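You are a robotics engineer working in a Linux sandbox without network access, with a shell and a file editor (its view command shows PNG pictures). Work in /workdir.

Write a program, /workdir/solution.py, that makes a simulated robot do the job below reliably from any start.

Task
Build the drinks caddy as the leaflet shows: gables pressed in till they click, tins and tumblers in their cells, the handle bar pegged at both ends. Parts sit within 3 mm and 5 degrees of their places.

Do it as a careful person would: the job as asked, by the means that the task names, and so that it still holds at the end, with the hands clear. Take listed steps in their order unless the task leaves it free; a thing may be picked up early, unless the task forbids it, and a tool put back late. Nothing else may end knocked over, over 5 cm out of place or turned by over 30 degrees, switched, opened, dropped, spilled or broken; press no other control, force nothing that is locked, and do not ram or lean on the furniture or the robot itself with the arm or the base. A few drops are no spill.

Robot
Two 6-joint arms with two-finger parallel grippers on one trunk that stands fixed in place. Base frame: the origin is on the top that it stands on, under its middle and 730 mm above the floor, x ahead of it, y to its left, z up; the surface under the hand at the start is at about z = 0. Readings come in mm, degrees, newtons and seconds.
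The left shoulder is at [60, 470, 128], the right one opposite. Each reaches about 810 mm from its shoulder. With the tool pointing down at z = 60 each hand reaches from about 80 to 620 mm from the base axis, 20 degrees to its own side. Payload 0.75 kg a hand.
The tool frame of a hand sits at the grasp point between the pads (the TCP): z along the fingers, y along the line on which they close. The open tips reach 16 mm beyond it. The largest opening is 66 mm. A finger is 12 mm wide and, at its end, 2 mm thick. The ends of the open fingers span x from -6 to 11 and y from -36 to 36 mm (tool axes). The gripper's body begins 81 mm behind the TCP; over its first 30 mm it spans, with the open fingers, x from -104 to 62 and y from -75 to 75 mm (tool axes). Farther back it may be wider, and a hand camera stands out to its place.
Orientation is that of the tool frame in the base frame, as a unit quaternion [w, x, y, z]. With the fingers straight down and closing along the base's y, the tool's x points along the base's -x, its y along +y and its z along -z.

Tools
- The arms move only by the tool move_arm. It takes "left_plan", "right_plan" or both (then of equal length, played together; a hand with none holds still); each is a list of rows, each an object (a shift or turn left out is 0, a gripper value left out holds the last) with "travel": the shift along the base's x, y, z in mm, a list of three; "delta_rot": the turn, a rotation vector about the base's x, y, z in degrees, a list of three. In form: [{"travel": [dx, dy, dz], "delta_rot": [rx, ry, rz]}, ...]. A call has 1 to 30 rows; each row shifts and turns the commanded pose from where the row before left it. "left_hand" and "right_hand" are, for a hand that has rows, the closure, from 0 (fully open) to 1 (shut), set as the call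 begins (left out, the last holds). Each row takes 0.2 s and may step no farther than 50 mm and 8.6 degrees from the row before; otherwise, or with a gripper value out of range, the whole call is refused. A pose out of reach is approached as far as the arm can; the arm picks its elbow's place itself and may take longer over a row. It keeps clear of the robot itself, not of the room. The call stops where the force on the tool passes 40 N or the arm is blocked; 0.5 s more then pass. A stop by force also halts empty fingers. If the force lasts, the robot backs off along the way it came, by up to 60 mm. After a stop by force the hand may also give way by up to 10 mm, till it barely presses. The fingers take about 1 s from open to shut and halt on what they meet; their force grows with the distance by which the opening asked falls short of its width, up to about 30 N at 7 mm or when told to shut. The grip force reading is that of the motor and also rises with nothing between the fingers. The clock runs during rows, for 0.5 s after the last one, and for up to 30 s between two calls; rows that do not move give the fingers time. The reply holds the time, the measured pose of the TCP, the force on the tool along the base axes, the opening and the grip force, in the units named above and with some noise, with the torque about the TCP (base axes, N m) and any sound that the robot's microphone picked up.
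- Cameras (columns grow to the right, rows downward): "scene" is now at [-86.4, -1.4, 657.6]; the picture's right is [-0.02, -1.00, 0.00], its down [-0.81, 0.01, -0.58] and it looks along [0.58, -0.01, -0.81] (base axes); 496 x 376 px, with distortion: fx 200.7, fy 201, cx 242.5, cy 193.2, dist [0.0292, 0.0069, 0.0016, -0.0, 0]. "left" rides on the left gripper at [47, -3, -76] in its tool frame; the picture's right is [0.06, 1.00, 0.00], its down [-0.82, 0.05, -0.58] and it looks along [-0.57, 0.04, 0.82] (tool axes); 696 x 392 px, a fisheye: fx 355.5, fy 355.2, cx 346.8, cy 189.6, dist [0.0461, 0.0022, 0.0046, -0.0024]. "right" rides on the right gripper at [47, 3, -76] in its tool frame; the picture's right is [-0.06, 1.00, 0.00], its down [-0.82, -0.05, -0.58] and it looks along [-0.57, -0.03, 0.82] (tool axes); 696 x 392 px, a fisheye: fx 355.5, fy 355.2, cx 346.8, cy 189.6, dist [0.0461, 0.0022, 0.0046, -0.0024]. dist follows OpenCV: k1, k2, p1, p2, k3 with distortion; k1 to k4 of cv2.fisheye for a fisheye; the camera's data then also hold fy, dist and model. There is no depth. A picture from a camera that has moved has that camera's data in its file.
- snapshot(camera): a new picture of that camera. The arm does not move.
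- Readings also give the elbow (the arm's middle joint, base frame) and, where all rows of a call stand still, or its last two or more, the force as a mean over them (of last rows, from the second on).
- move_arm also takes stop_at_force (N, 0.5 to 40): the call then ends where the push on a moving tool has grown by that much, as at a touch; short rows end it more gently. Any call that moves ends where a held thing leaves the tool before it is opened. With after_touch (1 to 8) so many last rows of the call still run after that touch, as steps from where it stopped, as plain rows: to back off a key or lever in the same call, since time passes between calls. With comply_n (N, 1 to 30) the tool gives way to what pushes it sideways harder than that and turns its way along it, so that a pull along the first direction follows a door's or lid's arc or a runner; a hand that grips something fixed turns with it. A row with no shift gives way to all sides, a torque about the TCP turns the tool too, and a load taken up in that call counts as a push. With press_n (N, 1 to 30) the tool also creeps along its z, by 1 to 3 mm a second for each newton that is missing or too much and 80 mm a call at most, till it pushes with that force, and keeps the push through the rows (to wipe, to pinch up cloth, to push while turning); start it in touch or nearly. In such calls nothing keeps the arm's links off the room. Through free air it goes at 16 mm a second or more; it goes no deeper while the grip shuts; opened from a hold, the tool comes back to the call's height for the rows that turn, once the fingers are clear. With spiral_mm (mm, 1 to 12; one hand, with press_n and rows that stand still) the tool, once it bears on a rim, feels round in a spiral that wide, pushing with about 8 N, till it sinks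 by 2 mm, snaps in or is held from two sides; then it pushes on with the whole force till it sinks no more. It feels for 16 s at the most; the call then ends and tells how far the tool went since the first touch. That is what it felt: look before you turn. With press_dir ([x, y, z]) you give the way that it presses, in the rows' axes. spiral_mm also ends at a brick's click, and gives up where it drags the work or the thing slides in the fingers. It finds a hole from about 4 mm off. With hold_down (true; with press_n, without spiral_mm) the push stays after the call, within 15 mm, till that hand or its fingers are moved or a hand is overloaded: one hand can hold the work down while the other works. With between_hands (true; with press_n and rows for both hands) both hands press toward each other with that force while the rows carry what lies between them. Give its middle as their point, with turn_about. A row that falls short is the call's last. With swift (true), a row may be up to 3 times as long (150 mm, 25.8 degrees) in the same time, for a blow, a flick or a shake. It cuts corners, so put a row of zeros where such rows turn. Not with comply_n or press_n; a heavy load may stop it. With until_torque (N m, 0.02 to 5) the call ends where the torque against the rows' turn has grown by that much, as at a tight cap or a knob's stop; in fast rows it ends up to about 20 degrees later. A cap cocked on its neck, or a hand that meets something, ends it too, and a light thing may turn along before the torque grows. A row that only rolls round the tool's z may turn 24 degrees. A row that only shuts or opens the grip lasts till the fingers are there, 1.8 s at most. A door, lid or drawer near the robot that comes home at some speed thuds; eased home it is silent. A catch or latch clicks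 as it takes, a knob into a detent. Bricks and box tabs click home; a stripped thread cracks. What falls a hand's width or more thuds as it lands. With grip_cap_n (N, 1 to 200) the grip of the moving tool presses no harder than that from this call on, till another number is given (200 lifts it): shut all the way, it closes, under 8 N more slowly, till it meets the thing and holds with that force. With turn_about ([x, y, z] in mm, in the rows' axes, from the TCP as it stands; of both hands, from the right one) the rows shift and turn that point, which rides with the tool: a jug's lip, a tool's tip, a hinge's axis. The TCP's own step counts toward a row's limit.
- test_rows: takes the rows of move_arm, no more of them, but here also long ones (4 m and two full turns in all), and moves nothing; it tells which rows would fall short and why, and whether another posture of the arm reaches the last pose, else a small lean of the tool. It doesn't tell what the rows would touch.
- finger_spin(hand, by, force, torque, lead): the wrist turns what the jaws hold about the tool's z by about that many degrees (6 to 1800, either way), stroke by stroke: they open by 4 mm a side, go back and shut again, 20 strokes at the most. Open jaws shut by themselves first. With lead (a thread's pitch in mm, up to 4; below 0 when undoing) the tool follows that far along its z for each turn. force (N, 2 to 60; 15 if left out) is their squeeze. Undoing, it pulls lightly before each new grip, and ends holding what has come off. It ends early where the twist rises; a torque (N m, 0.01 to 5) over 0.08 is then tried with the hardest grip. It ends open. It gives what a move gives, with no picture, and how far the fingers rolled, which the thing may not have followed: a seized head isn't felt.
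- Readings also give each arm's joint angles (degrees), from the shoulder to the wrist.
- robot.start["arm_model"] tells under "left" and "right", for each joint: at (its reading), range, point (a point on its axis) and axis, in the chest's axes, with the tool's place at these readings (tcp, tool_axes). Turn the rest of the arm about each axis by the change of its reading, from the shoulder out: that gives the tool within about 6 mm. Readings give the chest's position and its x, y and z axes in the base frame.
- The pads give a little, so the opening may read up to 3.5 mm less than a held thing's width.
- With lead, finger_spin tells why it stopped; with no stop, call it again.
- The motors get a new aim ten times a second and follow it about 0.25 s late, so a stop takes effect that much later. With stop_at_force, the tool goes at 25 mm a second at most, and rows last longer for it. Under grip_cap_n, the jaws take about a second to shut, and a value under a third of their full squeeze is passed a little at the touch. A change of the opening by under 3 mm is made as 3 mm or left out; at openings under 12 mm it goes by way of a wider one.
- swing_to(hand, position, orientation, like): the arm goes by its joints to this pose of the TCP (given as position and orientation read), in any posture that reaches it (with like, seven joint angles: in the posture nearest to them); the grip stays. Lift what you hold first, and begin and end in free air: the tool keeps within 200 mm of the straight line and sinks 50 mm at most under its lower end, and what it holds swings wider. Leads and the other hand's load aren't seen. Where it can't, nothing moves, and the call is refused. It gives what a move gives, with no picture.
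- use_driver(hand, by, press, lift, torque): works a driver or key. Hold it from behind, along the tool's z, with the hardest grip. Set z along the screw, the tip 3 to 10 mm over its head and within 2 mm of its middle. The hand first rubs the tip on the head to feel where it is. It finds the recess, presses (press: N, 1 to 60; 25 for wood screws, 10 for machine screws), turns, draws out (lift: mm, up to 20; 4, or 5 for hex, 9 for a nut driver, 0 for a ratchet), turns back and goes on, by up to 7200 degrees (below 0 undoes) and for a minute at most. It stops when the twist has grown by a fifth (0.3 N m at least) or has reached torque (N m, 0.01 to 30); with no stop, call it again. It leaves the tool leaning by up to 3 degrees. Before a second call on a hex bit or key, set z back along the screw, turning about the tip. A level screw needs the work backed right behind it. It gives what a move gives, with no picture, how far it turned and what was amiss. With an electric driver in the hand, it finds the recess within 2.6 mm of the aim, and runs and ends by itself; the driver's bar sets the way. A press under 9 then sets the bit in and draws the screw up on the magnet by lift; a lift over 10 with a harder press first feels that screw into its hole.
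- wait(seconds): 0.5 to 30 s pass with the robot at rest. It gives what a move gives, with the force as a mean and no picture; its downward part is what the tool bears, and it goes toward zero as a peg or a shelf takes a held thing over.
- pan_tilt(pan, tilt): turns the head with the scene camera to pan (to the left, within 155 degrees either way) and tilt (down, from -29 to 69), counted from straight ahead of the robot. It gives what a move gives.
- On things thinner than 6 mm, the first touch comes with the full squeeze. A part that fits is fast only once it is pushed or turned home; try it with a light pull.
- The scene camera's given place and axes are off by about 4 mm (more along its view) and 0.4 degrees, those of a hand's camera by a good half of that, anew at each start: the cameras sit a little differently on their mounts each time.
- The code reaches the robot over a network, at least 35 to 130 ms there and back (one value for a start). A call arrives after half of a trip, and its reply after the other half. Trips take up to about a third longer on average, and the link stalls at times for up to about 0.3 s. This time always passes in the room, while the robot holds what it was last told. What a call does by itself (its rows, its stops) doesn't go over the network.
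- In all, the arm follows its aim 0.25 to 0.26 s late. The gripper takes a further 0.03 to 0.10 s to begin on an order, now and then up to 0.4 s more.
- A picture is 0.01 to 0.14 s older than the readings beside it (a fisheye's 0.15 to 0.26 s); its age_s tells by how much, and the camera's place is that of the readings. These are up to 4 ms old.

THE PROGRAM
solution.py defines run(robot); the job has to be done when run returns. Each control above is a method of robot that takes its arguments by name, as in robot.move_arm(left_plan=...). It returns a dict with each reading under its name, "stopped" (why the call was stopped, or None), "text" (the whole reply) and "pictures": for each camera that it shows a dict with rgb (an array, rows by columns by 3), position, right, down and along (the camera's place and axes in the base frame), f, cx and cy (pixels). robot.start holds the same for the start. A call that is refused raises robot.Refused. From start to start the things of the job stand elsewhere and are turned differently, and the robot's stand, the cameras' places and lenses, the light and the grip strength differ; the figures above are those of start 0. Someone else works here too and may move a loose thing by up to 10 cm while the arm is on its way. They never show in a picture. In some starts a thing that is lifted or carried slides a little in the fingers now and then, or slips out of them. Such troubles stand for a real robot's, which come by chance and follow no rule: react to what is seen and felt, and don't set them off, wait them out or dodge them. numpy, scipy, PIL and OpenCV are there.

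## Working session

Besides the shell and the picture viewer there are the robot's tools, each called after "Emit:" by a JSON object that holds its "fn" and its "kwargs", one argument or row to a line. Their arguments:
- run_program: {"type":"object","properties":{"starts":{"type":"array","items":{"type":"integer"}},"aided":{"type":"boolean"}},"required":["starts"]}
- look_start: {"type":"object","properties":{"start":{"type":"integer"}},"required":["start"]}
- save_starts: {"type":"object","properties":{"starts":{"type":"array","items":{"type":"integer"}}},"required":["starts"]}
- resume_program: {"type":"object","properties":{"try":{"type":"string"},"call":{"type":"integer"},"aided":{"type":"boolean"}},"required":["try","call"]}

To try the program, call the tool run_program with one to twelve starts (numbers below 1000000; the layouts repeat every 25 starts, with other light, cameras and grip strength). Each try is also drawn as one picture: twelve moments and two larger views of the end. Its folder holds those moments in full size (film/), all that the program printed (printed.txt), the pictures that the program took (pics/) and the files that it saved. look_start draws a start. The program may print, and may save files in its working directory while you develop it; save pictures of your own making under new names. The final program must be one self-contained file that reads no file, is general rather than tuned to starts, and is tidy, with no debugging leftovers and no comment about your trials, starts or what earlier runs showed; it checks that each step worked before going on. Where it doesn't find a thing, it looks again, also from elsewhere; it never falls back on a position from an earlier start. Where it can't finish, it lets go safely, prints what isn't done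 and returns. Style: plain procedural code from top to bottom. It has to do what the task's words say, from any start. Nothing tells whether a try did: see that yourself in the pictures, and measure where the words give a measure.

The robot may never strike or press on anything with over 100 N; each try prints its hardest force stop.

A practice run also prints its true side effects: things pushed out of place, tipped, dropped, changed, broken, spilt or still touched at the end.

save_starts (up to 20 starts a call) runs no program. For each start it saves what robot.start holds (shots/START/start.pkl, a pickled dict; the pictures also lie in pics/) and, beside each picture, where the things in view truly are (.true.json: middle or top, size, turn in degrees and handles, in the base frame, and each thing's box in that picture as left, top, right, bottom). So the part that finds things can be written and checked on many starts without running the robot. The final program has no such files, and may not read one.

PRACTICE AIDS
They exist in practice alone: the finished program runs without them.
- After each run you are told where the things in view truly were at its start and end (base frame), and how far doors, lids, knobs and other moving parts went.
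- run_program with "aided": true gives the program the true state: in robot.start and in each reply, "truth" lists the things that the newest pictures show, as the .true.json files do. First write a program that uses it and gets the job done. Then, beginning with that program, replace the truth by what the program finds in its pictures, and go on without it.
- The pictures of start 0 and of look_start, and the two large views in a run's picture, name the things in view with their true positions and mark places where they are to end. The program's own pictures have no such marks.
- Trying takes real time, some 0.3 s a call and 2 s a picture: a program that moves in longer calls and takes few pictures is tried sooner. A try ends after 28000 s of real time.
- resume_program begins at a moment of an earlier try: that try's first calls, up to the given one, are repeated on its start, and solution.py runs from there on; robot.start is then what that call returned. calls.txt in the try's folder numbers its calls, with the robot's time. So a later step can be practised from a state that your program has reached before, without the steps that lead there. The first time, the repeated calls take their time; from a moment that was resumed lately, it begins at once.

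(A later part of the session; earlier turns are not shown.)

Emit:
{"fn": "run_program", "kwargs": {
  "starts": [118,119,122,124,109,110,112,114,131,133,141]
}}

```text
start 118: the program ran to its end; ended at 1346 s after 734 calls; force stops 0; side effects: none; picture: runs/042_start118/film.png
truly, at the start (base frame, mm): caddy floor middle [285.0, -5.0, 6.0], turned -105.0 degrees; divider middle [161.0, 245.0, 41.0], turned -82.0 degrees; side rail middle [212.0, -321.0, 35.0], turned -79.0 degrees; handle peg middle [361.0, -225.0, 26.0], turned -160.0 degrees; divider middle [168.0, 201.0, 41.0], turned -82.0 degrees; side rail middle [256.0, -313.0, 35.0], turned -79.0 degrees; handle peg middle [410.0, -381.0, 26.0], turned 9.0 degrees; middle rail middle [300.0, -304.0, 35.0], turned -79.0 degrees; handle bar middle [466.0, -4.0, 8.0], turned 71.0 degrees; orange powder tin middle [468.0, 270.0, 44.0], turned -121.0 degrees; steel tumbler middle [438.0, -212.0, 42.0], turned -10.0 degrees; lemon powder tin middle [382.0, 218.0, 44.0], turned -91.0 degrees; steel tumbler middle [573.0, -304.0, 42.0], turned -16.0 degrees; berry powder tin middle [318.0, 341.0, 44.0], turned 46.0 degrees; steel tumbler middle [595.0, -401.0, 42.0], turned -132.0 degrees; gable middle [148.0, 334.0, 89.0], turned -82.0 degrees
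truly, at the end (base frame, mm): caddy floor middle [283.0, -14.0, 6.0], turned -104.0 degrees; divider middle [275.0, -46.0, 32.0], turned 76.0 degrees; side rail middle [348.0, -30.0, 37.0], turned -104.0 degrees; handle peg middle [256.0, -121.0, 148.0], turned -144.0 degrees; divider middle [291.0, 18.0, 32.0], turned 76.0 degrees; side rail middle [219.0, 2.0, 37.0], turned -104.0 degrees; handle peg middle [311.0, 94.0, 148.0], turned 121.0 degrees; middle rail middle [283.0, -14.0, 37.0], turned 76.0 degrees; handle bar middle [283.0, -14.0, 140.0], turned 76.0 degrees; orange powder tin middle [236.0, -71.0, 56.0], turned 142.0 degrees; steel tumbler middle [298.0, -86.0, 54.0], turned 120.0 degrees; lemon powder tin middle [251.0, -6.0, 56.0], turned -84.0 degrees; steel tumbler middle [316.0, -21.0, 54.0], turned 35.0 degrees; berry powder tin middle [267.0, 58.0, 56.0], turned 118.0 degrees; steel tumbler middle [331.0, 41.0, 54.0], turned -69.0 degrees; gable middle [307.0, 83.0, 80.0], turned 76.0 degrees
BUILT

start 119: the program ran to its end; ended at 1179 s after 643 calls; force stops 0; side effects: none; picture: runs/042_start119/film.png
truly, at the start (base frame, mm): caddy floor middle [223.0, 91.0, 6.0], turned -117.0 degrees; divider middle [247.0, 356.0, 41.0], turned -113.0 degrees; side rail middle [160.0, -257.0, 35.0], turned -64.0 degrees; handle peg middle [375.0, -21.0, 26.0], turned 157.0 degrees; divider middle [229.0, 315.0, 41.0], turned -113.0 degrees; side rail middle [201.0, -238.0, 35.0], turned -64.0 degrees; handle peg middle [299.0, -223.0, 40.0], turned 116.0 degrees; middle rail middle [241.0, -218.0, 35.0], turned -64.0 degrees; handle bar middle [429.0, 72.0, 8.0], turned -99.0 degrees; orange powder tin middle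 [481.0, 380.0, 44.0], turned 4.0 degrees; steel tumbler middle [451.0, -98.0, 42.0], turned 88.0 degrees; lemon powder tin middle [458.0, 282.0, 44.0], turned -149.0 degrees; steel tumbler middle [431.0, -201.0, 42.0], turned 98.0 degrees; berry powder tin middle [432.0, 469.0, 44.0], turned -78.0 degrees; steel tumbler middle [513.0, -249.0, 42.0], turned -105.0 degrees; gable middle [282.0, 439.0, 89.0], turned -113.0 degrees
truly, at the end (base frame, mm): caddy floor middle [204.0, 32.0, 6.0], turned -118.0 degrees; divider middle [189.0, 2.0, 32.0], turned -118.0 degrees; side rail middle [263.0, 0.0, 37.0], turned -118.0 degrees; handle peg middle [255.0, 129.0, 148.0], turned 81.0 degrees; divider middle [220.0, 61.0, 32.0], turned -118.0 degrees; side rail middle [145.0, 63.0, 37.0], turned -118.0 degrees; handle peg middle [152.0, -67.0, 148.0], turned 68.0 degrees; middle rail middle [204.0, 31.0, 37.0], turned -118.0 degrees; handle bar middle [204.0, 31.0, 140.0], turned -118.0 degrees; orange powder tin middle [144.0, -12.0, 56.0], turned -76.0 degrees; steel tumbler middle [265.0, 75.0, 54.0], turned 165.0 degrees; lemon powder tin middle [174.0, 47.0, 56.0], turned 179.0 degrees; steel tumbler middle [202.0, -43.0, 54.0], turned -58.0 degrees; berry powder tin middle [203.0, 105.0, 56.0], turned -103.0 degrees; steel tumbler middle [233.0, 15.0, 54.0], turned -39.0 degrees; gable middle [158.0, -56.0, 80.0], turned -118.0 degrees
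BUILT

start 122: the program ran to its end; ended at 1378 s after 714 calls; force stops 0; side effects: none; picture: runs/042_start122/film.png
truly, at the start (base frame, mm): caddy floor middle [284.0, -22.0, 6.0], turned -83.0 degrees; divider middle [258.0, 197.0, 41.0], turned -79.0 degrees; side rail middle [170.0, -290.0, 35.0], turned -80.0 degrees; handle peg middle [303.0, -236.0, 40.0], turned 100.0 degrees; divider middle [266.0, 152.0, 41.0], turned -79.0 degrees; side rail middle [215.0, -282.0, 35.0], turned -80.0 degrees; handle peg middle [287.0, -312.0, 33.0], turned 83.0 degrees; middle rail middle [257.0, -274.0, 35.0], turned -80.0 degrees; handle bar middle [423.0, 15.0, 8.0], turned -94.0 degrees; orange powder tin middle [446.0, 272.0, 44.0], turned -180.0 degrees; steel tumbler middle [398.0, -234.0, 42.0], turned 77.0 degrees; lemon powder tin middle [481.0, 114.0, 44.0], turned 0.0 degrees; steel tumbler middle [559.0, -337.0, 42.0], turned -177.0 degrees; berry powder tin middle [456.0, 362.0, 44.0], turned 10.0 degrees; steel tumbler middle [409.0, -399.0, 42.0], turned -15.0 degrees; gable middle [240.0, 285.0, 89.0], turned -79.0 degrees
truly, at the end (base frame, mm): caddy floor middle [217.0, -20.0, 6.0], turned -108.0 degrees; divider middle [207.0, -51.0, 32.0], turned -108.0 degrees; side rail middle [280.0, -40.0, 37.0], turned -108.0 degrees; handle peg middle [182.0, -125.0, 148.0], turned 38.0 degrees; divider middle [228.0, 12.0, 32.0], turned -108.0 degrees; side rail middle [155.0, 2.0, 37.0], turned -108.0 degrees; handle peg middle [253.0, 85.0, 148.0], turned -30.0 degrees; middle rail middle [218.0, -19.0, 37.0], turned -108.0 degrees; handle bar middle [217.0, -20.0, 140.0], turned -109.0 degrees; orange powder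 tin middle [165.0, -73.0, 56.0], turned -153.0 degrees; steel tumbler middle [249.0, -29.0, 54.0], turned 110.0 degrees; lemon powder tin middle [186.0, -11.0, 56.0], turned -33.0 degrees; steel tumbler middle [270.0, 33.0, 54.0], turned -48.0 degrees; berry powder tin middle [206.0, 54.0, 56.0], turned 141.0 degrees; steel tumbler middle [226.0, -92.0, 54.0], turned 117.0 degrees; gable middle [186.0, -114.0, 80.0], turned -108.0 degrees
Trying again: the orange tin is not where it was.
Trying again: the berry tin is off its place.
Trying again: the peg is gone from its place.
BUILT

start 124: the program ran to its end; ended at 1333 s after 730 calls; force stops 0; side effects: none; picture: runs/042_start124/film.png
truly, at the start (base frame, mm): caddy floor middle [260.0, -1.0, 6.0], turned -10.0 degrees; divider middle [222.0, 212.0, 41.0], turned -81.0 degrees; side rail middle [215.0, -273.0, 35.0], turned -82.0 degrees; handle peg middle [349.0, -224.0, 40.0], turned 98.0 degrees; divider middle [229.0, 168.0, 41.0], turned -81.0 degrees; side rail middle [259.0, -267.0, 35.0], turned -82.0 degrees; handle peg middle [338.0, -277.0, 39.0], turned -162.0 degrees; middle rail middle [304.0, -261.0, 35.0], turned -82.0 degrees; handle bar middle [464.0, 14.0, 8.0], turned -90.0 degrees; orange powder tin middle [400.0, 288.0, 44.0], turned 114.0 degrees; steel tumbler middle [435.0, -201.0, 42.0], turned 71.0 degrees; lemon powder tin middle [385.0, 184.0, 44.0], turned 127.0 degrees; steel tumbler middle [469.0, -286.0, 42.0], turned 76.0 degrees; berry powder tin middle [501.0, 355.0, 44.0], turned -76.0 degrees; steel tumbler middle [552.0, -396.0, 42.0], turned -122.0 degrees; gable middle [207.0, 301.0, 89.0], turned -81.0 degrees
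truly, at the end (base frame, mm): caddy floor middle [250.0, -7.0, 6.0], turned 36.0 degrees; divider middle [277.0, 12.0, 32.0], turned -144.0 degrees; side rail middle [210.0, 47.0, 37.0], turned 36.0 degrees; handle peg middle [159.0, -72.0, 148.0], turned 176.0 degrees; divider middle [223.0, -27.0, 32.0], turned 36.0 degrees; side rail middle [289.0, -60.0, 37.0], turned -144.0 degrees; handle peg middle [340.0, 58.0, 148.0], turned 122.0 degrees; middle rail middle [250.0, -7.0, 37.0], turned -143.0 degrees; handle bar middle [249.0, -7.0, 140.0], turned -144.0 degrees; orange powder tin middle [177.0, -20.0, 56.0], turned -52.0 degrees; steel tumbler middle [216.0, -73.0, 54.0], turned 158.0 degrees; lemon powder tin middle [230.0, 18.0, 56.0], turned 104.0 degrees; steel tumbler middle [270.0, -33.0, 54.0], turned 94.0 degrees; berry powder tin middle [283.0, 58.0, 56.0], turned 87.0 degrees; steel tumbler middle [322.0, 5.0, 54.0], turned 20.0 degrees; gable middle [330.0, 51.0, 80.0], turned 36.0 degrees
Trying again: the orange tin is off its place.
BUILT

start 109: the program ran to its end; ended at 1494 s after 784 calls; force stops 0; side effects: none; picture: runs/042_start109/film.png
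truly, at the start (base frame, mm): caddy floor middle [218.0, 201.0, 6.0], turned 40.0 degrees; divider middle [255.0, 426.0, 41.0], turned -88.0 degrees; side rail middle [130.0, -86.0, 35.0], turned -88.0 degrees; handle peg middle [253.0, -27.0, 18.0], turned 155.0 degrees; divider middle [257.0, 381.0, 41.0], turned -88.0 degrees; side rail middle [175.0, -84.0, 35.0], turned -88.0 degrees; handle peg middle [323.0, -189.0, 26.0], turned 180.0 degrees; middle rail middle [220.0, -83.0, 35.0], turned -88.0 degrees; handle bar middle [403.0, 199.0, 8.0], turned -95.0 degrees; orange powder tin middle [492.0, 504.0, 44.0], turned 49.0 degrees; steel tumbler middle [484.0, 144.0, 42.0], turned 168.0 degrees; lemon powder tin middle [425.0, 410.0, 44.0], turned -109.0 degrees; steel tumbler middle [430.0, -127.0, 42.0], turned 178.0 degrees; berry powder tin middle [348.0, 605.0, 44.0], turned 111.0 degrees; steel tumbler middle [474.0, -236.0, 42.0], turned 127.0 degrees; gable middle [251.0, 522.0, 89.0], turned -88.0 degrees
truly, at the end (base frame, mm): caddy floor middle [214.0, 185.0, 6.0], turned 58.0 degrees; divider middle [231.0, 213.0, 32.0], turned -122.0 degrees; side rail middle [270.0, 150.0, 37.0], turned -122.0 degrees; handle peg middle [273.0, 278.0, 148.0], turned 148.0 degrees; divider middle [196.0, 157.0, 32.0], turned -122.0 degrees; side rail middle [158.0, 220.0, 37.0], turned 58.0 degrees; handle peg middle [153.0, 90.0, 148.0], turned -52.0 degrees; middle rail middle [214.0, 184.0, 37.0], turned 58.0 degrees; handle bar middle [213.0, 184.0, 140.0], turned -123.0 degrees; orange powder tin middle [153.0, 148.0, 56.0], turned -163.0 degrees; steel tumbler middle [280.0, 224.0, 54.0], turned -56.0 degrees; lemon powder tin middle [187.0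, 203.0, 56.0], turned 41.0 degrees; steel tumbler middle [204.0, 110.0, 54.0], turned 30.0 degrees; berry powder tin middle [223.0, 259.0, 56.0], turned -167.0 degrees; steel tumbler middle [243.0, 167.0, 54.0], turned 147.0 degrees; gable middle [267.0, 269.0, 80.0], turned -122.0 degrees
Trying again: the tumbler is off its place.
Trying again: no arm can get at the bar.
BUILT

start 110: the program ran to its end; ended at 1404 s after 693 calls; force stops 0; side effects: none; picture: runs/042_start110/film.png
truly, at the start (base frame, mm): caddy floor middle [261.0, 24.0, 6.0], turned -84.0 degrees; divider middle [185.0, 247.0, 41.0], turned -116.0 degrees; side rail middle [189.0, -277.0, 35.0], turned -92.0 degrees; handle peg middle [351.0, -245.0, 26.0], turned 164.0 degrees; divider middle [166.0, 206.0, 41.0], turned -116.0 degrees; side rail middle [234.0, -278.0, 35.0], turned -92.0 degrees; handle peg middle [329.0, -310.0, 40.0], turned 88.0 degrees; middle rail middle [279.0, -279.0, 35.0], turned -92.0 degrees; handle bar middle [445.0, -12.0, 8.0], turned -66.0 degrees; orange powder tin middle [429.0, 262.0, 44.0], turned 104.0 degrees; steel tumbler middle [413.0, -195.0, 42.0], turned 127.0 degrees; lemon powder tin middle [402.0, 172.0, 44.0], turned 88.0 degrees; steel tumbler middle [415.0, -294.0, 42.0], turned 135.0 degrees; berry powder tin middle [315.0, 437.0, 44.0], turned -48.0 degrees; steel tumbler middle [477.0, -384.0, 42.0], turned -150.0 degrees; gable middle [224.0, 328.0, 89.0], turned -116.0 degrees
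truly, at the end (base frame, mm): caddy floor middle [257.0, 22.0, 6.0], turned -98.0 degrees; divider middle [253.0, -11.0, 32.0], turned 82.0 degrees; side rail middle [323.0, 12.0, 37.0], turned -98.0 degrees; handle peg middle [243.0, -87.0, 148.0], turned -122.0 degrees; divider middle [262.0, 55.0, 32.0], turned 82.0 degrees; side rail middle [192.0, 31.0, 37.0], turned -98.0 degrees; handle peg middle [272.0, 133.0, 148.0], turned 64.0 degrees; middle rail middle [258.0, 22.0, 37.0], turned -98.0 degrees; handle bar middle [257.0, 23.0, 140.0], turned -98.0 degrees; orange powder tin middle [217.0, -40.0, 56.0], turned 164.0 degrees; steel tumbler middle [301.0, 84.0, 54.0], turned -115.0 degrees; lemon powder tin middle [224.0, 27.0, 56.0], turned 61.0 degrees; steel tumbler middle [280.0, -49.0, 54.0], turned -90.0 degrees; berry powder tin middle [235.0, 91.0, 56.0], turned -160.0 degrees; steel tumbler middle [291.0, 19.0, 54.0], turned -2.0 degrees; gable middle [271.0, 121.0, 80.0], turned 82.0 degrees
BUILT

start 112: the program ran to its end; ended at 1231 s after 649 calls; force stops 0; side effects: none; picture: runs/042_start112/film.png
truly, at the start (base frame, mm): caddy floor middle [317.0, 87.0, 6.0], turned -1.0 degrees; divider middle [268.0, 308.0, 41.0], turned -88.0 degrees; side rail middle [98.0, -161.0, 35.0], turned -92.0 degrees; handle peg middle [240.0, -78.0, 18.0], turned 89.0 degrees; divider middle [269.0, 263.0, 41.0], turned -88.0 degrees; side rail middle [143.0, -162.0, 35.0], turned -92.0 degrees; handle peg middle [393.0, -231.0, 26.0], turned 157.0 degrees; middle rail middle [188.0, -164.0, 35.0], turned -92.0 degrees; handle bar middle [488.0, 68.0, 8.0], turned 94.0 degrees; orange powder tin middle [435.0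, 337.0, 44.0], turned 80.0 degrees; steel tumbler middle [344.0, -105.0, 42.0], turned 154.0 degrees; lemon powder tin middle [403.0, 251.0, 44.0], turned 112.0 degrees; steel tumbler middle [501.0, -196.0, 42.0], turned 132.0 degrees; berry powder tin middle [400.0, 568.0, 44.0], turned 47.0 degrees; steel tumbler middle [583.0, -303.0, 42.0], turned 83.0 degrees; gable middle [265.0, 398.0, 89.0], turned -88.0 degrees
truly, at the end (base frame, mm): caddy floor middle [196.0, 79.0, 6.0], turned 78.0 degrees; divider middle [204.0, 112.0, 32.0], turned -102.0 degrees; side rail middle [261.0, 65.0, 37.0], turned -102.0 degrees; handle peg middle [220.0, 189.0, 148.0], turned -1.0 degrees; divider middle [190.0, 47.0, 32.0], turned -102.0 degrees; side rail middle [132.0, 93.0, 37.0], turned -102.0 degrees; handle peg middle [174.0, -29.0, 148.0], turned -87.0 degrees; middle rail middle [197.0, 80.0, 37.0], turned -102.0 degrees; handle bar middle [196.0, 80.0, 140.0], turned 78.0 degrees; orange powder tin middle [243.0, 136.0, 56.0], turned 146.0 degrees; steel tumbler middle [178.0, 150.0, 54.0], turned -118.0 degrees; lemon powder tin middle [230.0, 72.0, 56.0], turned -22.0 degrees; steel tumbler middle [151.0, 23.0, 54.0], turned 8.0 degrees; berry powder tin middle [215.0, 6.0, 56.0], turned -147.0 degrees; steel tumbler middle [164.0, 85.0, 54.0], turned 114.0 degrees; gable middle [217.0, 177.0, 80.0], turned -102.0 degrees
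BUILT

start 114: the program ran to its end; ended at 1404 s after 709 calls; force stops 0; side effects: none; picture: runs/042_start114/film.png
truly, at the start (base frame, mm): caddy floor middle [239.0, 158.0, 6.0], turned -177.0 degrees; divider middle [261.0, 334.0, 41.0], turned -94.0 degrees; side rail middle [119.0, -190.0, 35.0], turned -85.0 degrees; handle peg middle [231.0, -117.0, 18.0], turned 180.0 degrees; divider middle [258.0, 289.0, 41.0], turned -94.0 degrees; side rail middle [164.0, -186.0, 35.0], turned -85.0 degrees; handle peg middle [245.0, -223.0, 40.0], turned -1.0 degrees; middle rail middle [209.0, -182.0, 35.0], turned -85.0 degrees; handle bar middle [404.0, 68.0, 8.0], turned -96.0 degrees; orange powder tin middle [528.0, 418.0, 44.0], turned 108.0 degrees; steel tumbler middle [355.0, -107.0, 42.0], turned -176.0 degrees; lemon powder tin middle [409.0, 308.0, 44.0], turned 55.0 degrees; steel tumbler middle [483.0, -109.0, 42.0], turned -164.0 degrees; berry powder tin middle [408.0, 418.0, 44.0], turned 141.0 degrees; steel tumbler middle [536.0, -326.0, 42.0], turned -49.0 degrees; gable middle [268.0, 423.0, 89.0], turned -94.0 degrees
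truly, at the end (base frame, mm): caddy floor middle [190.0, 53.0, 6.0], turned -102.0 degrees; divider middle [197.0, 86.0, 32.0], turned 78.0 degrees; side rail middle [255.0, 40.0, 37.0], turned -102.0 degrees; handle peg middle [213.0, 162.0, 148.0], turned 159.0 degrees; divider middle [184.0, 21.0, 32.0], turned -102.0 degrees; side rail middle [126.0, 67.0, 37.0], turned -102.0 degrees; handle peg middle [168.0, -56.0, 148.0], turned 80.0 degrees; middle rail middle [191.0, 53.0, 37.0], turned -102.0 degrees; handle bar middle [190.0, 53.0, 140.0], turned -101.0 degrees; orange powder tin middle [145.0, -7.0, 56.0], turned 29.0 degrees; steel tumbler middle [210.0, -18.0, 54.0], turned -62.0 degrees; lemon powder tin middle [159.0, 59.0, 56.0], turned -165.0 degrees; steel tumbler middle [236.0, 111.0, 54.0], turned -117.0 degrees; berry powder tin middle [173.0, 124.0, 56.0], turned 130.0 degrees; steel tumbler middle [224.0, 48.0, 54.0], turned 3.0 degrees; gable middle [210.0, 151.0, 80.0], turned 78.0 degrees
Trying again: the tumbler has slid in the fingers.
Trying again: the peg is gone from its place.
BUILT

start 131: the program ran to its end; ended at 1232 s after 669 calls; force stops 0; side effects: none; picture: runs/042_start131/film.png
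truly, at the start (base frame, mm): caddy floor middle [232.0, 62.0, 6.0], turned -164.0 degrees; divider middle [264.0, 326.0, 41.0], turned -95.0 degrees; side rail middle [130.0, -234.0, 35.0], turned -58.0 degrees; handle peg middle [261.0, -128.0, 26.0], turned -9.0 degrees; divider middle [260.0, 281.0, 41.0], turned -95.0 degrees; side rail middle [168.0, -211.0, 35.0], turned -58.0 degrees; handle peg middle [261.0, -213.0, 40.0], turned 9.0 degrees; middle rail middle [206.0, -187.0, 35.0], turned -58.0 degrees; handle bar middle [436.0, 51.0, 8.0], turned -96.0 degrees; orange powder tin middle [469.0, 362.0, 44.0], turned 112.0 degrees; steel tumbler middle [494.0, -163.0, 42.0], turned 179.0 degrees; lemon powder tin middle [434.0, 270.0, 44.0], turned -156.0 degrees; steel tumbler middle [409.0, -244.0, 42.0], turned 146.0 degrees; berry powder tin middle [271.0, 530.0, 44.0], turned 39.0 degrees; steel tumbler middle [578.0, -259.0, 42.0], turned 158.0 degrees; gable middle [272.0, 416.0, 89.0], turned -95.0 degrees
truly, at the end (base frame, mm): caddy floor middle [196.0, 63.0, 6.0], turned -91.0 degrees; divider middle [197.0, 97.0, 32.0], turned -91.0 degrees; side rail middle [262.0, 62.0, 37.0], turned -91.0 degrees; handle peg middle [195.0, -48.0, 148.0], turned 38.0 degrees; divider middle [195.0, 30.0, 32.0], turned -91.0 degrees; side rail middle [130.0, 65.0, 37.0], turned -91.0 degrees; handle peg middle [199.0, 174.0, 148.0], turned 16.0 degrees; middle rail middle [197.0, 64.0, 37.0], turned -91.0 degrees; handle bar middle [196.0, 63.0, 140.0], turned -91.0 degrees; orange powder tin middle [229.0, 128.0, 56.0], turned -55.0 degrees; steel tumbler middle [164.0, 64.0, 54.0], turned -152.0 degrees; lemon powder tin middle [229.0, 62.0,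 56.0], turned -174.0 degrees; steel tumbler middle [162.0, -1.0, 54.0], turned 122.0 degrees; berry powder tin middle [229.0, -4.0, 56.0], turned 120.0 degrees; steel tumbler middle [163.0, 129.0, 54.0], turned -167.0 degrees; gable middle [198.0, 163.0, 80.0], turned -91.0 degrees
BUILT

start 133: the program ran to its end; ended at 1395 s after 700 calls; force stops 0; side effects: none; picture: runs/042_start133/film.png
truly, at the start (base frame, mm): caddy floor middle [242.0, 28.0, 6.0], turned -12.0 degrees; divider middle [230.0, 229.0, 41.0], turned -89.0 degrees; side rail middle [119.0, -243.0, 35.0], turned -89.0 degrees; handle peg middle [282.0, -208.0, 26.0], turned 36.0 degrees; divider middle [231.0, 184.0, 41.0], turned -89.0 degrees; side rail middle [164.0, -242.0, 35.0], turned -89.0 degrees; handle peg middle [260.0, -271.0, 40.0], turned 91.0 degrees; middle rail middle [209.0, -241.0, 35.0], turned -89.0 degrees; handle bar middle [403.0, 16.0, 8.0], turned -89.0 degrees; orange powder tin middle [461.0, 261.0, 44.0], turned 91.0 degrees; steel tumbler middle [344.0, -244.0, 42.0], turned 108.0 degrees; lemon powder tin middle [375.0, 203.0, 44.0], turned 108.0 degrees; steel tumbler middle [431.0, -224.0, 42.0], turned 111.0 degrees; berry powder tin middle [458.0, 346.0, 44.0], turned -33.0 degrees; steel tumbler middle [399.0, -382.0, 42.0], turned 178.0 degrees; gable middle [229.0, 319.0, 89.0], turned -89.0 degrees
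truly, at the end (base frame, mm): caddy floor middle [189.0, 19.0, 6.0], turned 69.0 degrees; divider middle [201.0, 50.0, 32.0], turned -111.0 degrees; side rail middle [128.0, 43.0, 37.0], turned -111.0 degrees; handle peg middle [148.0, -85.0, 148.0], turned 128.0 degrees; divider middle [177.0, -12.0, 32.0], turned -111.0 degrees; side rail middle [251.0, -5.0, 37.0], turned -111.0 degrees; handle peg middle [230.0, 122.0, 148.0], turned 58.0 degrees; middle rail middle [189.0, 20.0, 37.0], turned -111.0 degrees; handle bar middle [189.0, 18.0, 140.0], turned -112.0 degrees; orange powder tin middle [134.0, -31.0, 56.0], turned 58.0 degrees; steel tumbler middle [219.0, 7.0, 54.0], turned -28.0 degrees; lemon powder tin middle [157.0, 32.0, 56.0], turned 80.0 degrees; steel tumbler middle [244.0, 70.0, 54.0], turned -135.0 degrees; berry powder tin middle [182.0, 92.0, 56.0], turned -106.0 degrees; steel tumbler middle [196.0, -54.0, 54.0], turned -59.0 degrees; gable middle [225.0, 112.0, 80.0], turned 69.0 degrees
BUILT

start 141: the program ran to its end; ended at 1380 s after 728 calls; force stops 0; side effects: none; picture: runs/042_start141/film.png
truly, at the start (base frame, mm): caddy floor middle [231.0, 72.0, 6.0], turned 178.0 degrees; divider middle [252.0, 280.0, 41.0], turned -95.0 degrees; side rail middle [114.0, -161.0, 35.0], turned -96.0 degrees; handle peg middle [271.0, -175.0, 40.0], turned 173.0 degrees; divider middle [249.0, 235.0, 41.0], turned -95.0 degrees; side rail middle [159.0, -165.0, 35.0], turned -96.0 degrees; handle peg middle [245.0, -228.0, 40.0], turned 7.0 degrees; middle rail middle [204.0, -170.0, 35.0], turned -96.0 degrees; handle bar middle [422.0, 115.0, 8.0], turned -97.0 degrees; orange powder tin middle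 [490.0, 422.0, 44.0], turned 98.0 degrees; steel tumbler middle [466.0, -108.0, 42.0], turned 110.0 degrees; lemon powder tin middle [408.0, 301.0, 44.0], turned 145.0 degrees; steel tumbler middle [488.0, -226.0, 42.0], turned -73.0 degrees; berry powder tin middle [363.0, 584.0, 44.0], turned 66.0 degrees; steel tumbler middle [568.0, -305.0, 42.0], turned 100.0 degrees; gable middle [259.0, 370.0, 89.0], turned -95.0 degrees
truly, at the end (base frame, mm): caddy floor middle [293.0, 69.0, 6.0], turned 89.0 degrees; divider middle [293.0, 36.0, 32.0], turned 89.0 degrees; side rail middle [227.0, 70.0, 37.0], turned -91.0 degrees; handle peg middle [295.0, 179.0, 148.0], turned 127.0 degrees; divider middle [293.0, 102.0, 32.0], turned 89.0 degrees; side rail middle [359.0, 68.0, 37.0], turned 89.0 degrees; handle peg middle [292.0, -44.0, 148.0], turned 134.0 degrees; middle rail middle [293.0, 69.0, 37.0], turned -90.0 degrees; handle bar middle [293.0, 67.0, 140.0], turned -91.0 degrees; orange powder tin middle [327.0, 133.0, 56.0], turned -86.0 degrees; steel tumbler middle [260.0, 70.0, 54.0], turned 67.0 degrees; lemon powder tin middle [325.0, 68.0, 56.0], turned 139.0 degrees; steel tumbler middle [258.0, 4.0, 54.0], turned -106.0 degrees; berry powder tin middle [325.0, 1.0, 56.0], turned -134.0 degrees; steel tumbler middle [259.0, 135.0, 54.0], turned 172.0 degrees; gable middle [292.0, -31.0, 80.0], turned 89.0 degrees
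Trying again: the floor is gone from its place.
Trying again: the side rail is not where it was.
Trying again: the side rail is not where it was.
Trying again: the side rail slipped out of the fingers.
BUILT
```

```bash
cd /workdir; ls runs/042_start118 | head -20; ls runs/042_start118/film; python -c "
from PIL import Image
im=Image.open('runs/042_start118/film.png'); print(im.size)"
```

```text
calls.txt
cp_129.pkl
cp_178.pkl
cp_212.pkl
cp_251.pkl
cp_285.pkl
cp_316.pkl
cp_348.pkl
cp_385.pkl
cp_444.pkl
cp_480.pkl
cp_517.pkl
cp_55.pkl
cp_560.pkl
cp_596.pkl
cp_650.pkl
cp_689.pkl
cp_728.pkl
film
film.png
00_0s.png
01_42s.png
02_97s.png
03_195s.png
04_334s.png
05_467s.png
06_646s.png
07_759s.png
08_874s.png
09_1062s.png
10_1194s.png
11_1346s.png
(1280, 1000)
```

View /workdir/runs/042_start118/film.png

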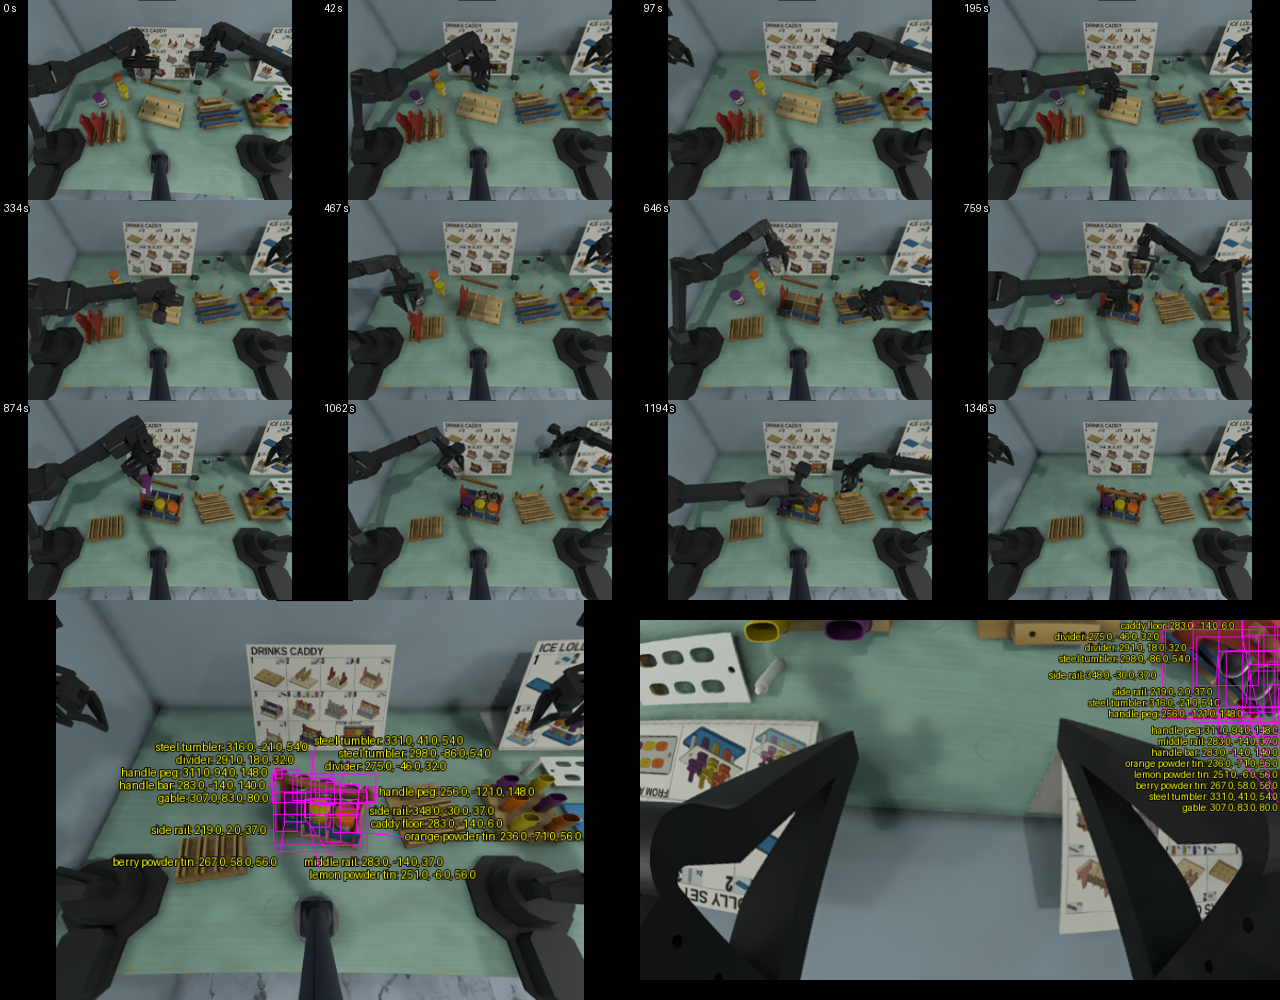

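```bash
cd /workdir && ls runs | tail -40 | tr '\n' ' '; ls runs/042_start118/pics | head -8; ls shots | tr '\n' ' '
```

```text
035_start106 035_start107 036_start105 037_start105 038_start105 039_start103 039_start104 039_start105 039_start106 039_start107 039_start108 039_start109 039_start110 039_start111 039_start112 039_start113 039_start114 040_start111 041_start100 041_start115 041_start116 041_start117 041_start118 041_start119 041_start120 041_start121 041_start122 041_start123 041_start124 042_start109 042_start110 042_start112 042_start114 042_start118 042_start119 042_start122 042_start124 042_start131 042_start133 042_start141 000_left.json
000_left.png
000_right.json
000_right.png
000_scene.json
000_scene.png
006_scene.json
006_scene.png
0 1 10 11 12 13 14 15 16 17 18 19 2 20 21 22 23 24 25 26 27 28 29 3 4 5 50 51 52 53 54 6 7 75 76 77 78 79 8 9 
```

```bash
cd /workdir && python - <<'E'
import glob,cv2,numpy as np,json
tiles=[]
for s in range(100,125):
    d=sorted(glob.glob(f'runs/*_start{s}'))
    if not d: print('none',s); continue
    d=d[-1]
    f=f'{d}/film/'+sorted(__import__('os').listdir(d+'/film'))[-1]
    im=cv2.imread(f)
    # white leaflet: largest bright blob in the upper middle
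    g=cv2.cvtColor(im,cv2.COLOR_BGR2HSV)
    h,w=im.shape[:2]
    tiles.append(cv2.resize(im[20:150,110:390],None,fx=1,fy=1))
    cv2.putText(tiles[-1],str(s),(2,12),0,0.4,(0,0,255))
print(im.shape,len(tiles))
while len(tiles)%5: tiles.append(tiles[0]*0)
cv2.imwrite('v/a.png',np.vstack([np.hstack(tiles[i:i+5]) for i in range(0,len(tiles),5)]))
E
```

```text
(400, 640, 3) 25
```

View /workdir/v/a.png

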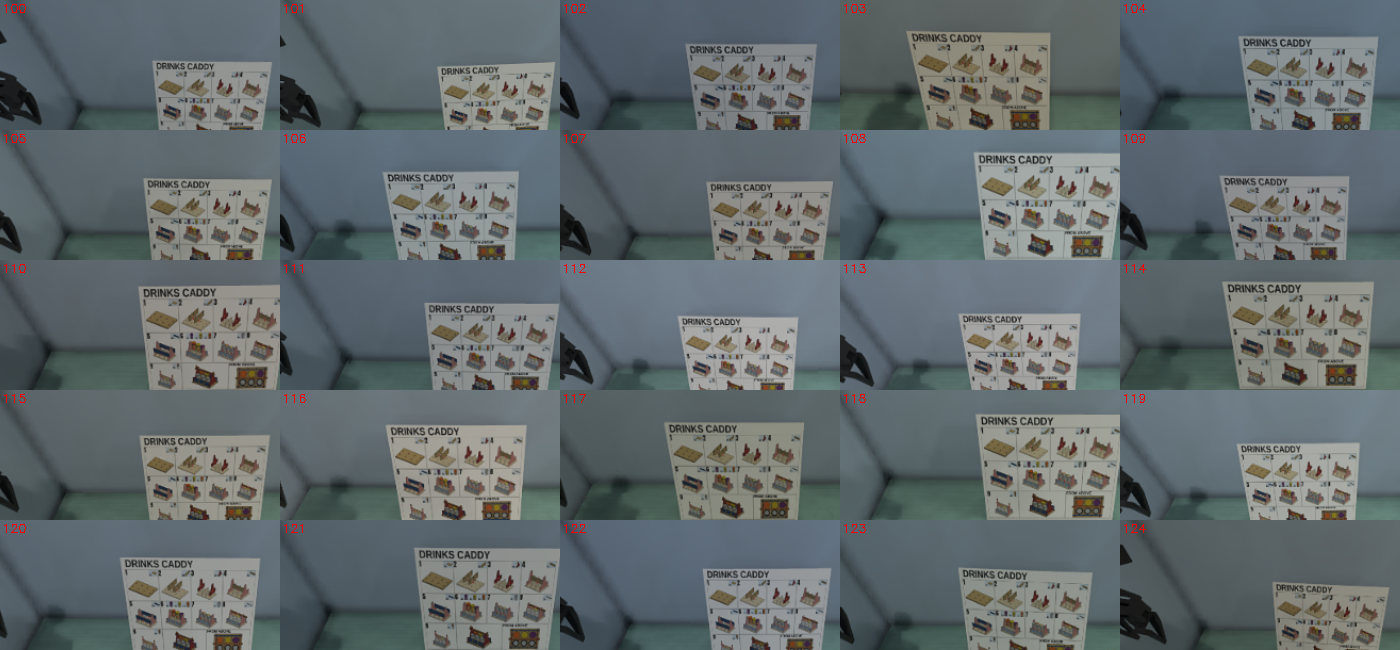

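```bash
cd /workdir && python - <<'E'
import glob,cv2,numpy as np,os
tiles=[]
for s in range(100,125):
    d=sorted(glob.glob(f'runs/*_start{s}'))[-1]
    im=cv2.imread(f'{d}/film/'+sorted(os.listdir(d+'/film'))[-1])
    t=cv2.resize(im[120:185,290:420],None,fx=2,fy=2,interpolation=cv2.INTER_CUBIC)
    t=np.uint8(np.clip(t*(230/np.percentile(t,95,axis=(0,1))),0,255))
    cv2.putText(t,str(s),(2,12),0,0.4,(0,0,255)); tiles.append(t)
cv2.imwrite('v/a.png',np.vstack([np.hstack(tiles[i:i+5]) for i in range(0,len(tiles),5)]))
E
```

```text
(no output)
```

View /workdir/v/a.png

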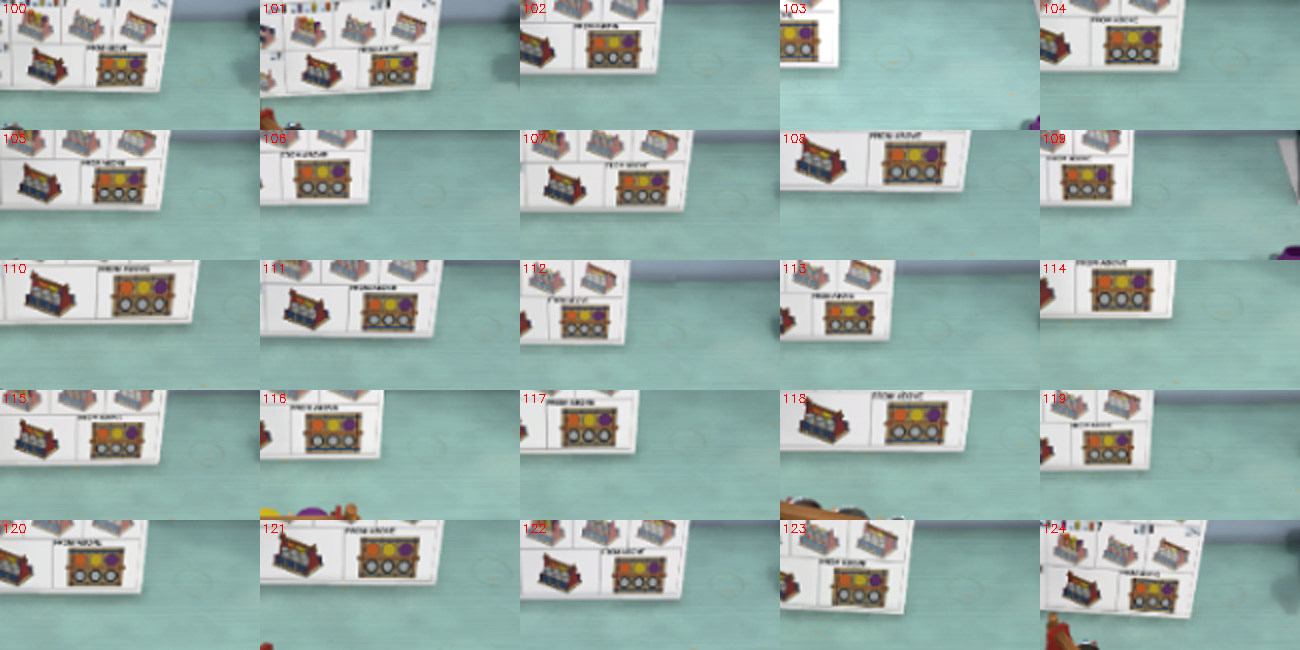

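```bash
cd /workdir && ls runs/042_start133/pics | grep png | head -40 | tr '\n' ' '; sed -n 60,79p src/b_shapes.py
```

```text
000_left.png 000_right.png 000_scene.png 007_scene.png 010_scene.png 013_scene.png 014_scene.png 016_left.png 019_left.png 022_left.png 024_left.png 028_left.png 031_left.png 033_left.png 037_right.png 040_right.png 044_right.png 048_right.png 051_right.png 053_right.png 056_right.png 059_scene.png 061_right.png 063_right.png 066_right.png 069_right.png 071_right.png 073_right.png 076_right.png 078_right.png 081_left.png 083_left.png 092_scene.png 094_right.png 095_left.png 097_left.png 098_right.png 101_left.png 102_right.png 108_left.png     return pieces


def floor_pieces():
    strips = [box(-117, 117, a, b, -12, 0) for a, b in ((-83, -45.3), (-20.7, 20.7), (45.3, 83))]
    ends = [-117] + [x + side * 3.3 for x in (-99, -33, 33, 99) for side in (-1, 1)] + [117]
    return strips + [box(a, b, y - 12.3, y + 12.3, -12, 0) for a, b in zip(ends[::2], ends[1::2]) for y in (-33, 33)]


def cheeks(length, slots):
    return [box(-length / 2, length / 2, y + side * 3.6, y + side * 8.8, 10, 30) for y in slots for side in (-1, 1)]


HOLE_SPOT, HOLE_HEIGHT = 111.0, 128.0


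def bar_pieces():
    """A square bar with tapered ends, and a ring of wedges round each of its holes."""
    ways = np.array([rz(angle)[:, 0] for angle in np.linspace(0, 360, 17)])
    rim, outline = 3.3 * ways, 8 * ways / np.abs(ways).max(1, keepdims=True)
```

```bash
cd /workdir && python - <<'E'
import cv2,numpy as np
ims=[cv2.imread(f'runs/042_start133/pics/{n}.png') for n in ('016_left','022_left','037_right','044_right')]
cv2.imwrite('v/a.png',np.vstack([np.hstack(ims[:2]),np.hstack(ims[2:])]))
E
```

```text
(no output)
```

View /workdir/v/a.png

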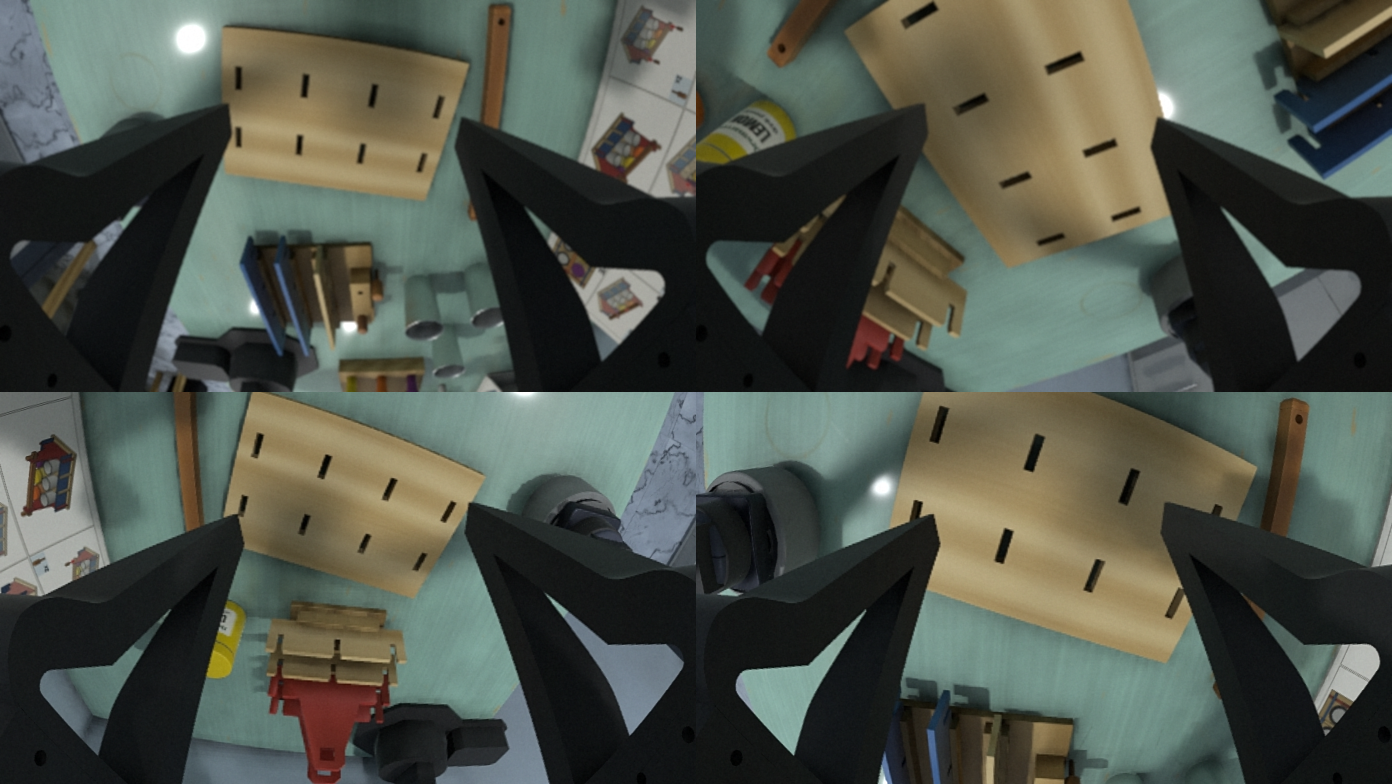

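```bash
cd /workdir && ls runs/042_start141 | grep -v cp_; ls dev; for s in 122 124 109 114 141; do echo "--- $s"; grep -n TROUBLE runs/042_start$s/log.txt | cut -c1-170; done
```

```text
calls.txt
film
film.png
fits
log.pkl
log.txt
pics
printed.txt
solution.py
__pycache__
build.py
cal.pkl
cal1.py
cal2.py
cal3.py
cal4.py
cal5.py
cal6.py
cam0.py
dbg.py
ed.py
exp.py
fr1.py
fr2.py
fs.py
fz.py
geo1.py
geo2.py
hook.py
id1.py
id2.py
id3.py
jl.py
jq.py
kin.py
lint.py
lk.py
ov.py
pegfit.py
pg1.py
pg2.py
pl1.py
pl2.py
pl3.py
resume.txt
rp.py
sh.py
t1.py
t2.py
t3.py
t4.py
t5.py
t6.py
t7.py
tips.py
w1.py
x1.py
x2.py
x3.py
x4.py
x5.py
x6.py
x7.py
--- 122
218:[333 662] TROUBLE orange tin the orange tin is not where it was ['pick_up', 'take', 'seize', 'confirm']
307:[444 871] TROUBLE berry tin the berry tin is off its place ['check_seats', 'check_seats']
469:[633 1212] TROUBLE peg the peg is gone from its place ['pick_up', 'take', 'seize', 'confirm']
--- 124
275:[385 718] TROUBLE orange tin the orange tin is off its place ['check_seats', 'check_seats']
--- 109
383:[510 940] TROUBLE tumbler the tumbler is off its place ['check_seats', 'check_seats']
461:[596 1083] TROUBLE bar no arm can get at the bar ['pick_up']
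--- 114
333:[452 908] TROUBLE tumbler the tumbler has slid in the fingers ['set_in', 'arrive']
505:[645 1242] TROUBLE peg the peg is gone from its place ['pick_up', 'take', 'seize', 'confirm']
--- 141
133:[189 387] TROUBLE gable the floor is gone from its place ['check_seats', 'check_seats', 'measure', 'confirm']
227:[315 629] TROUBLE side rail the side rail is not where it was ['pick_up', 'take', 'seize', 'confirm']
233:[317 635] TROUBLE side rail the side rail is not where it was ['pick_up', 'take', 'seize', 'confirm']
243:[328 664] TROUBLE side rail the side rail slipped out of the fingers ['pick_up', 'take', 'go', 'follow']
```

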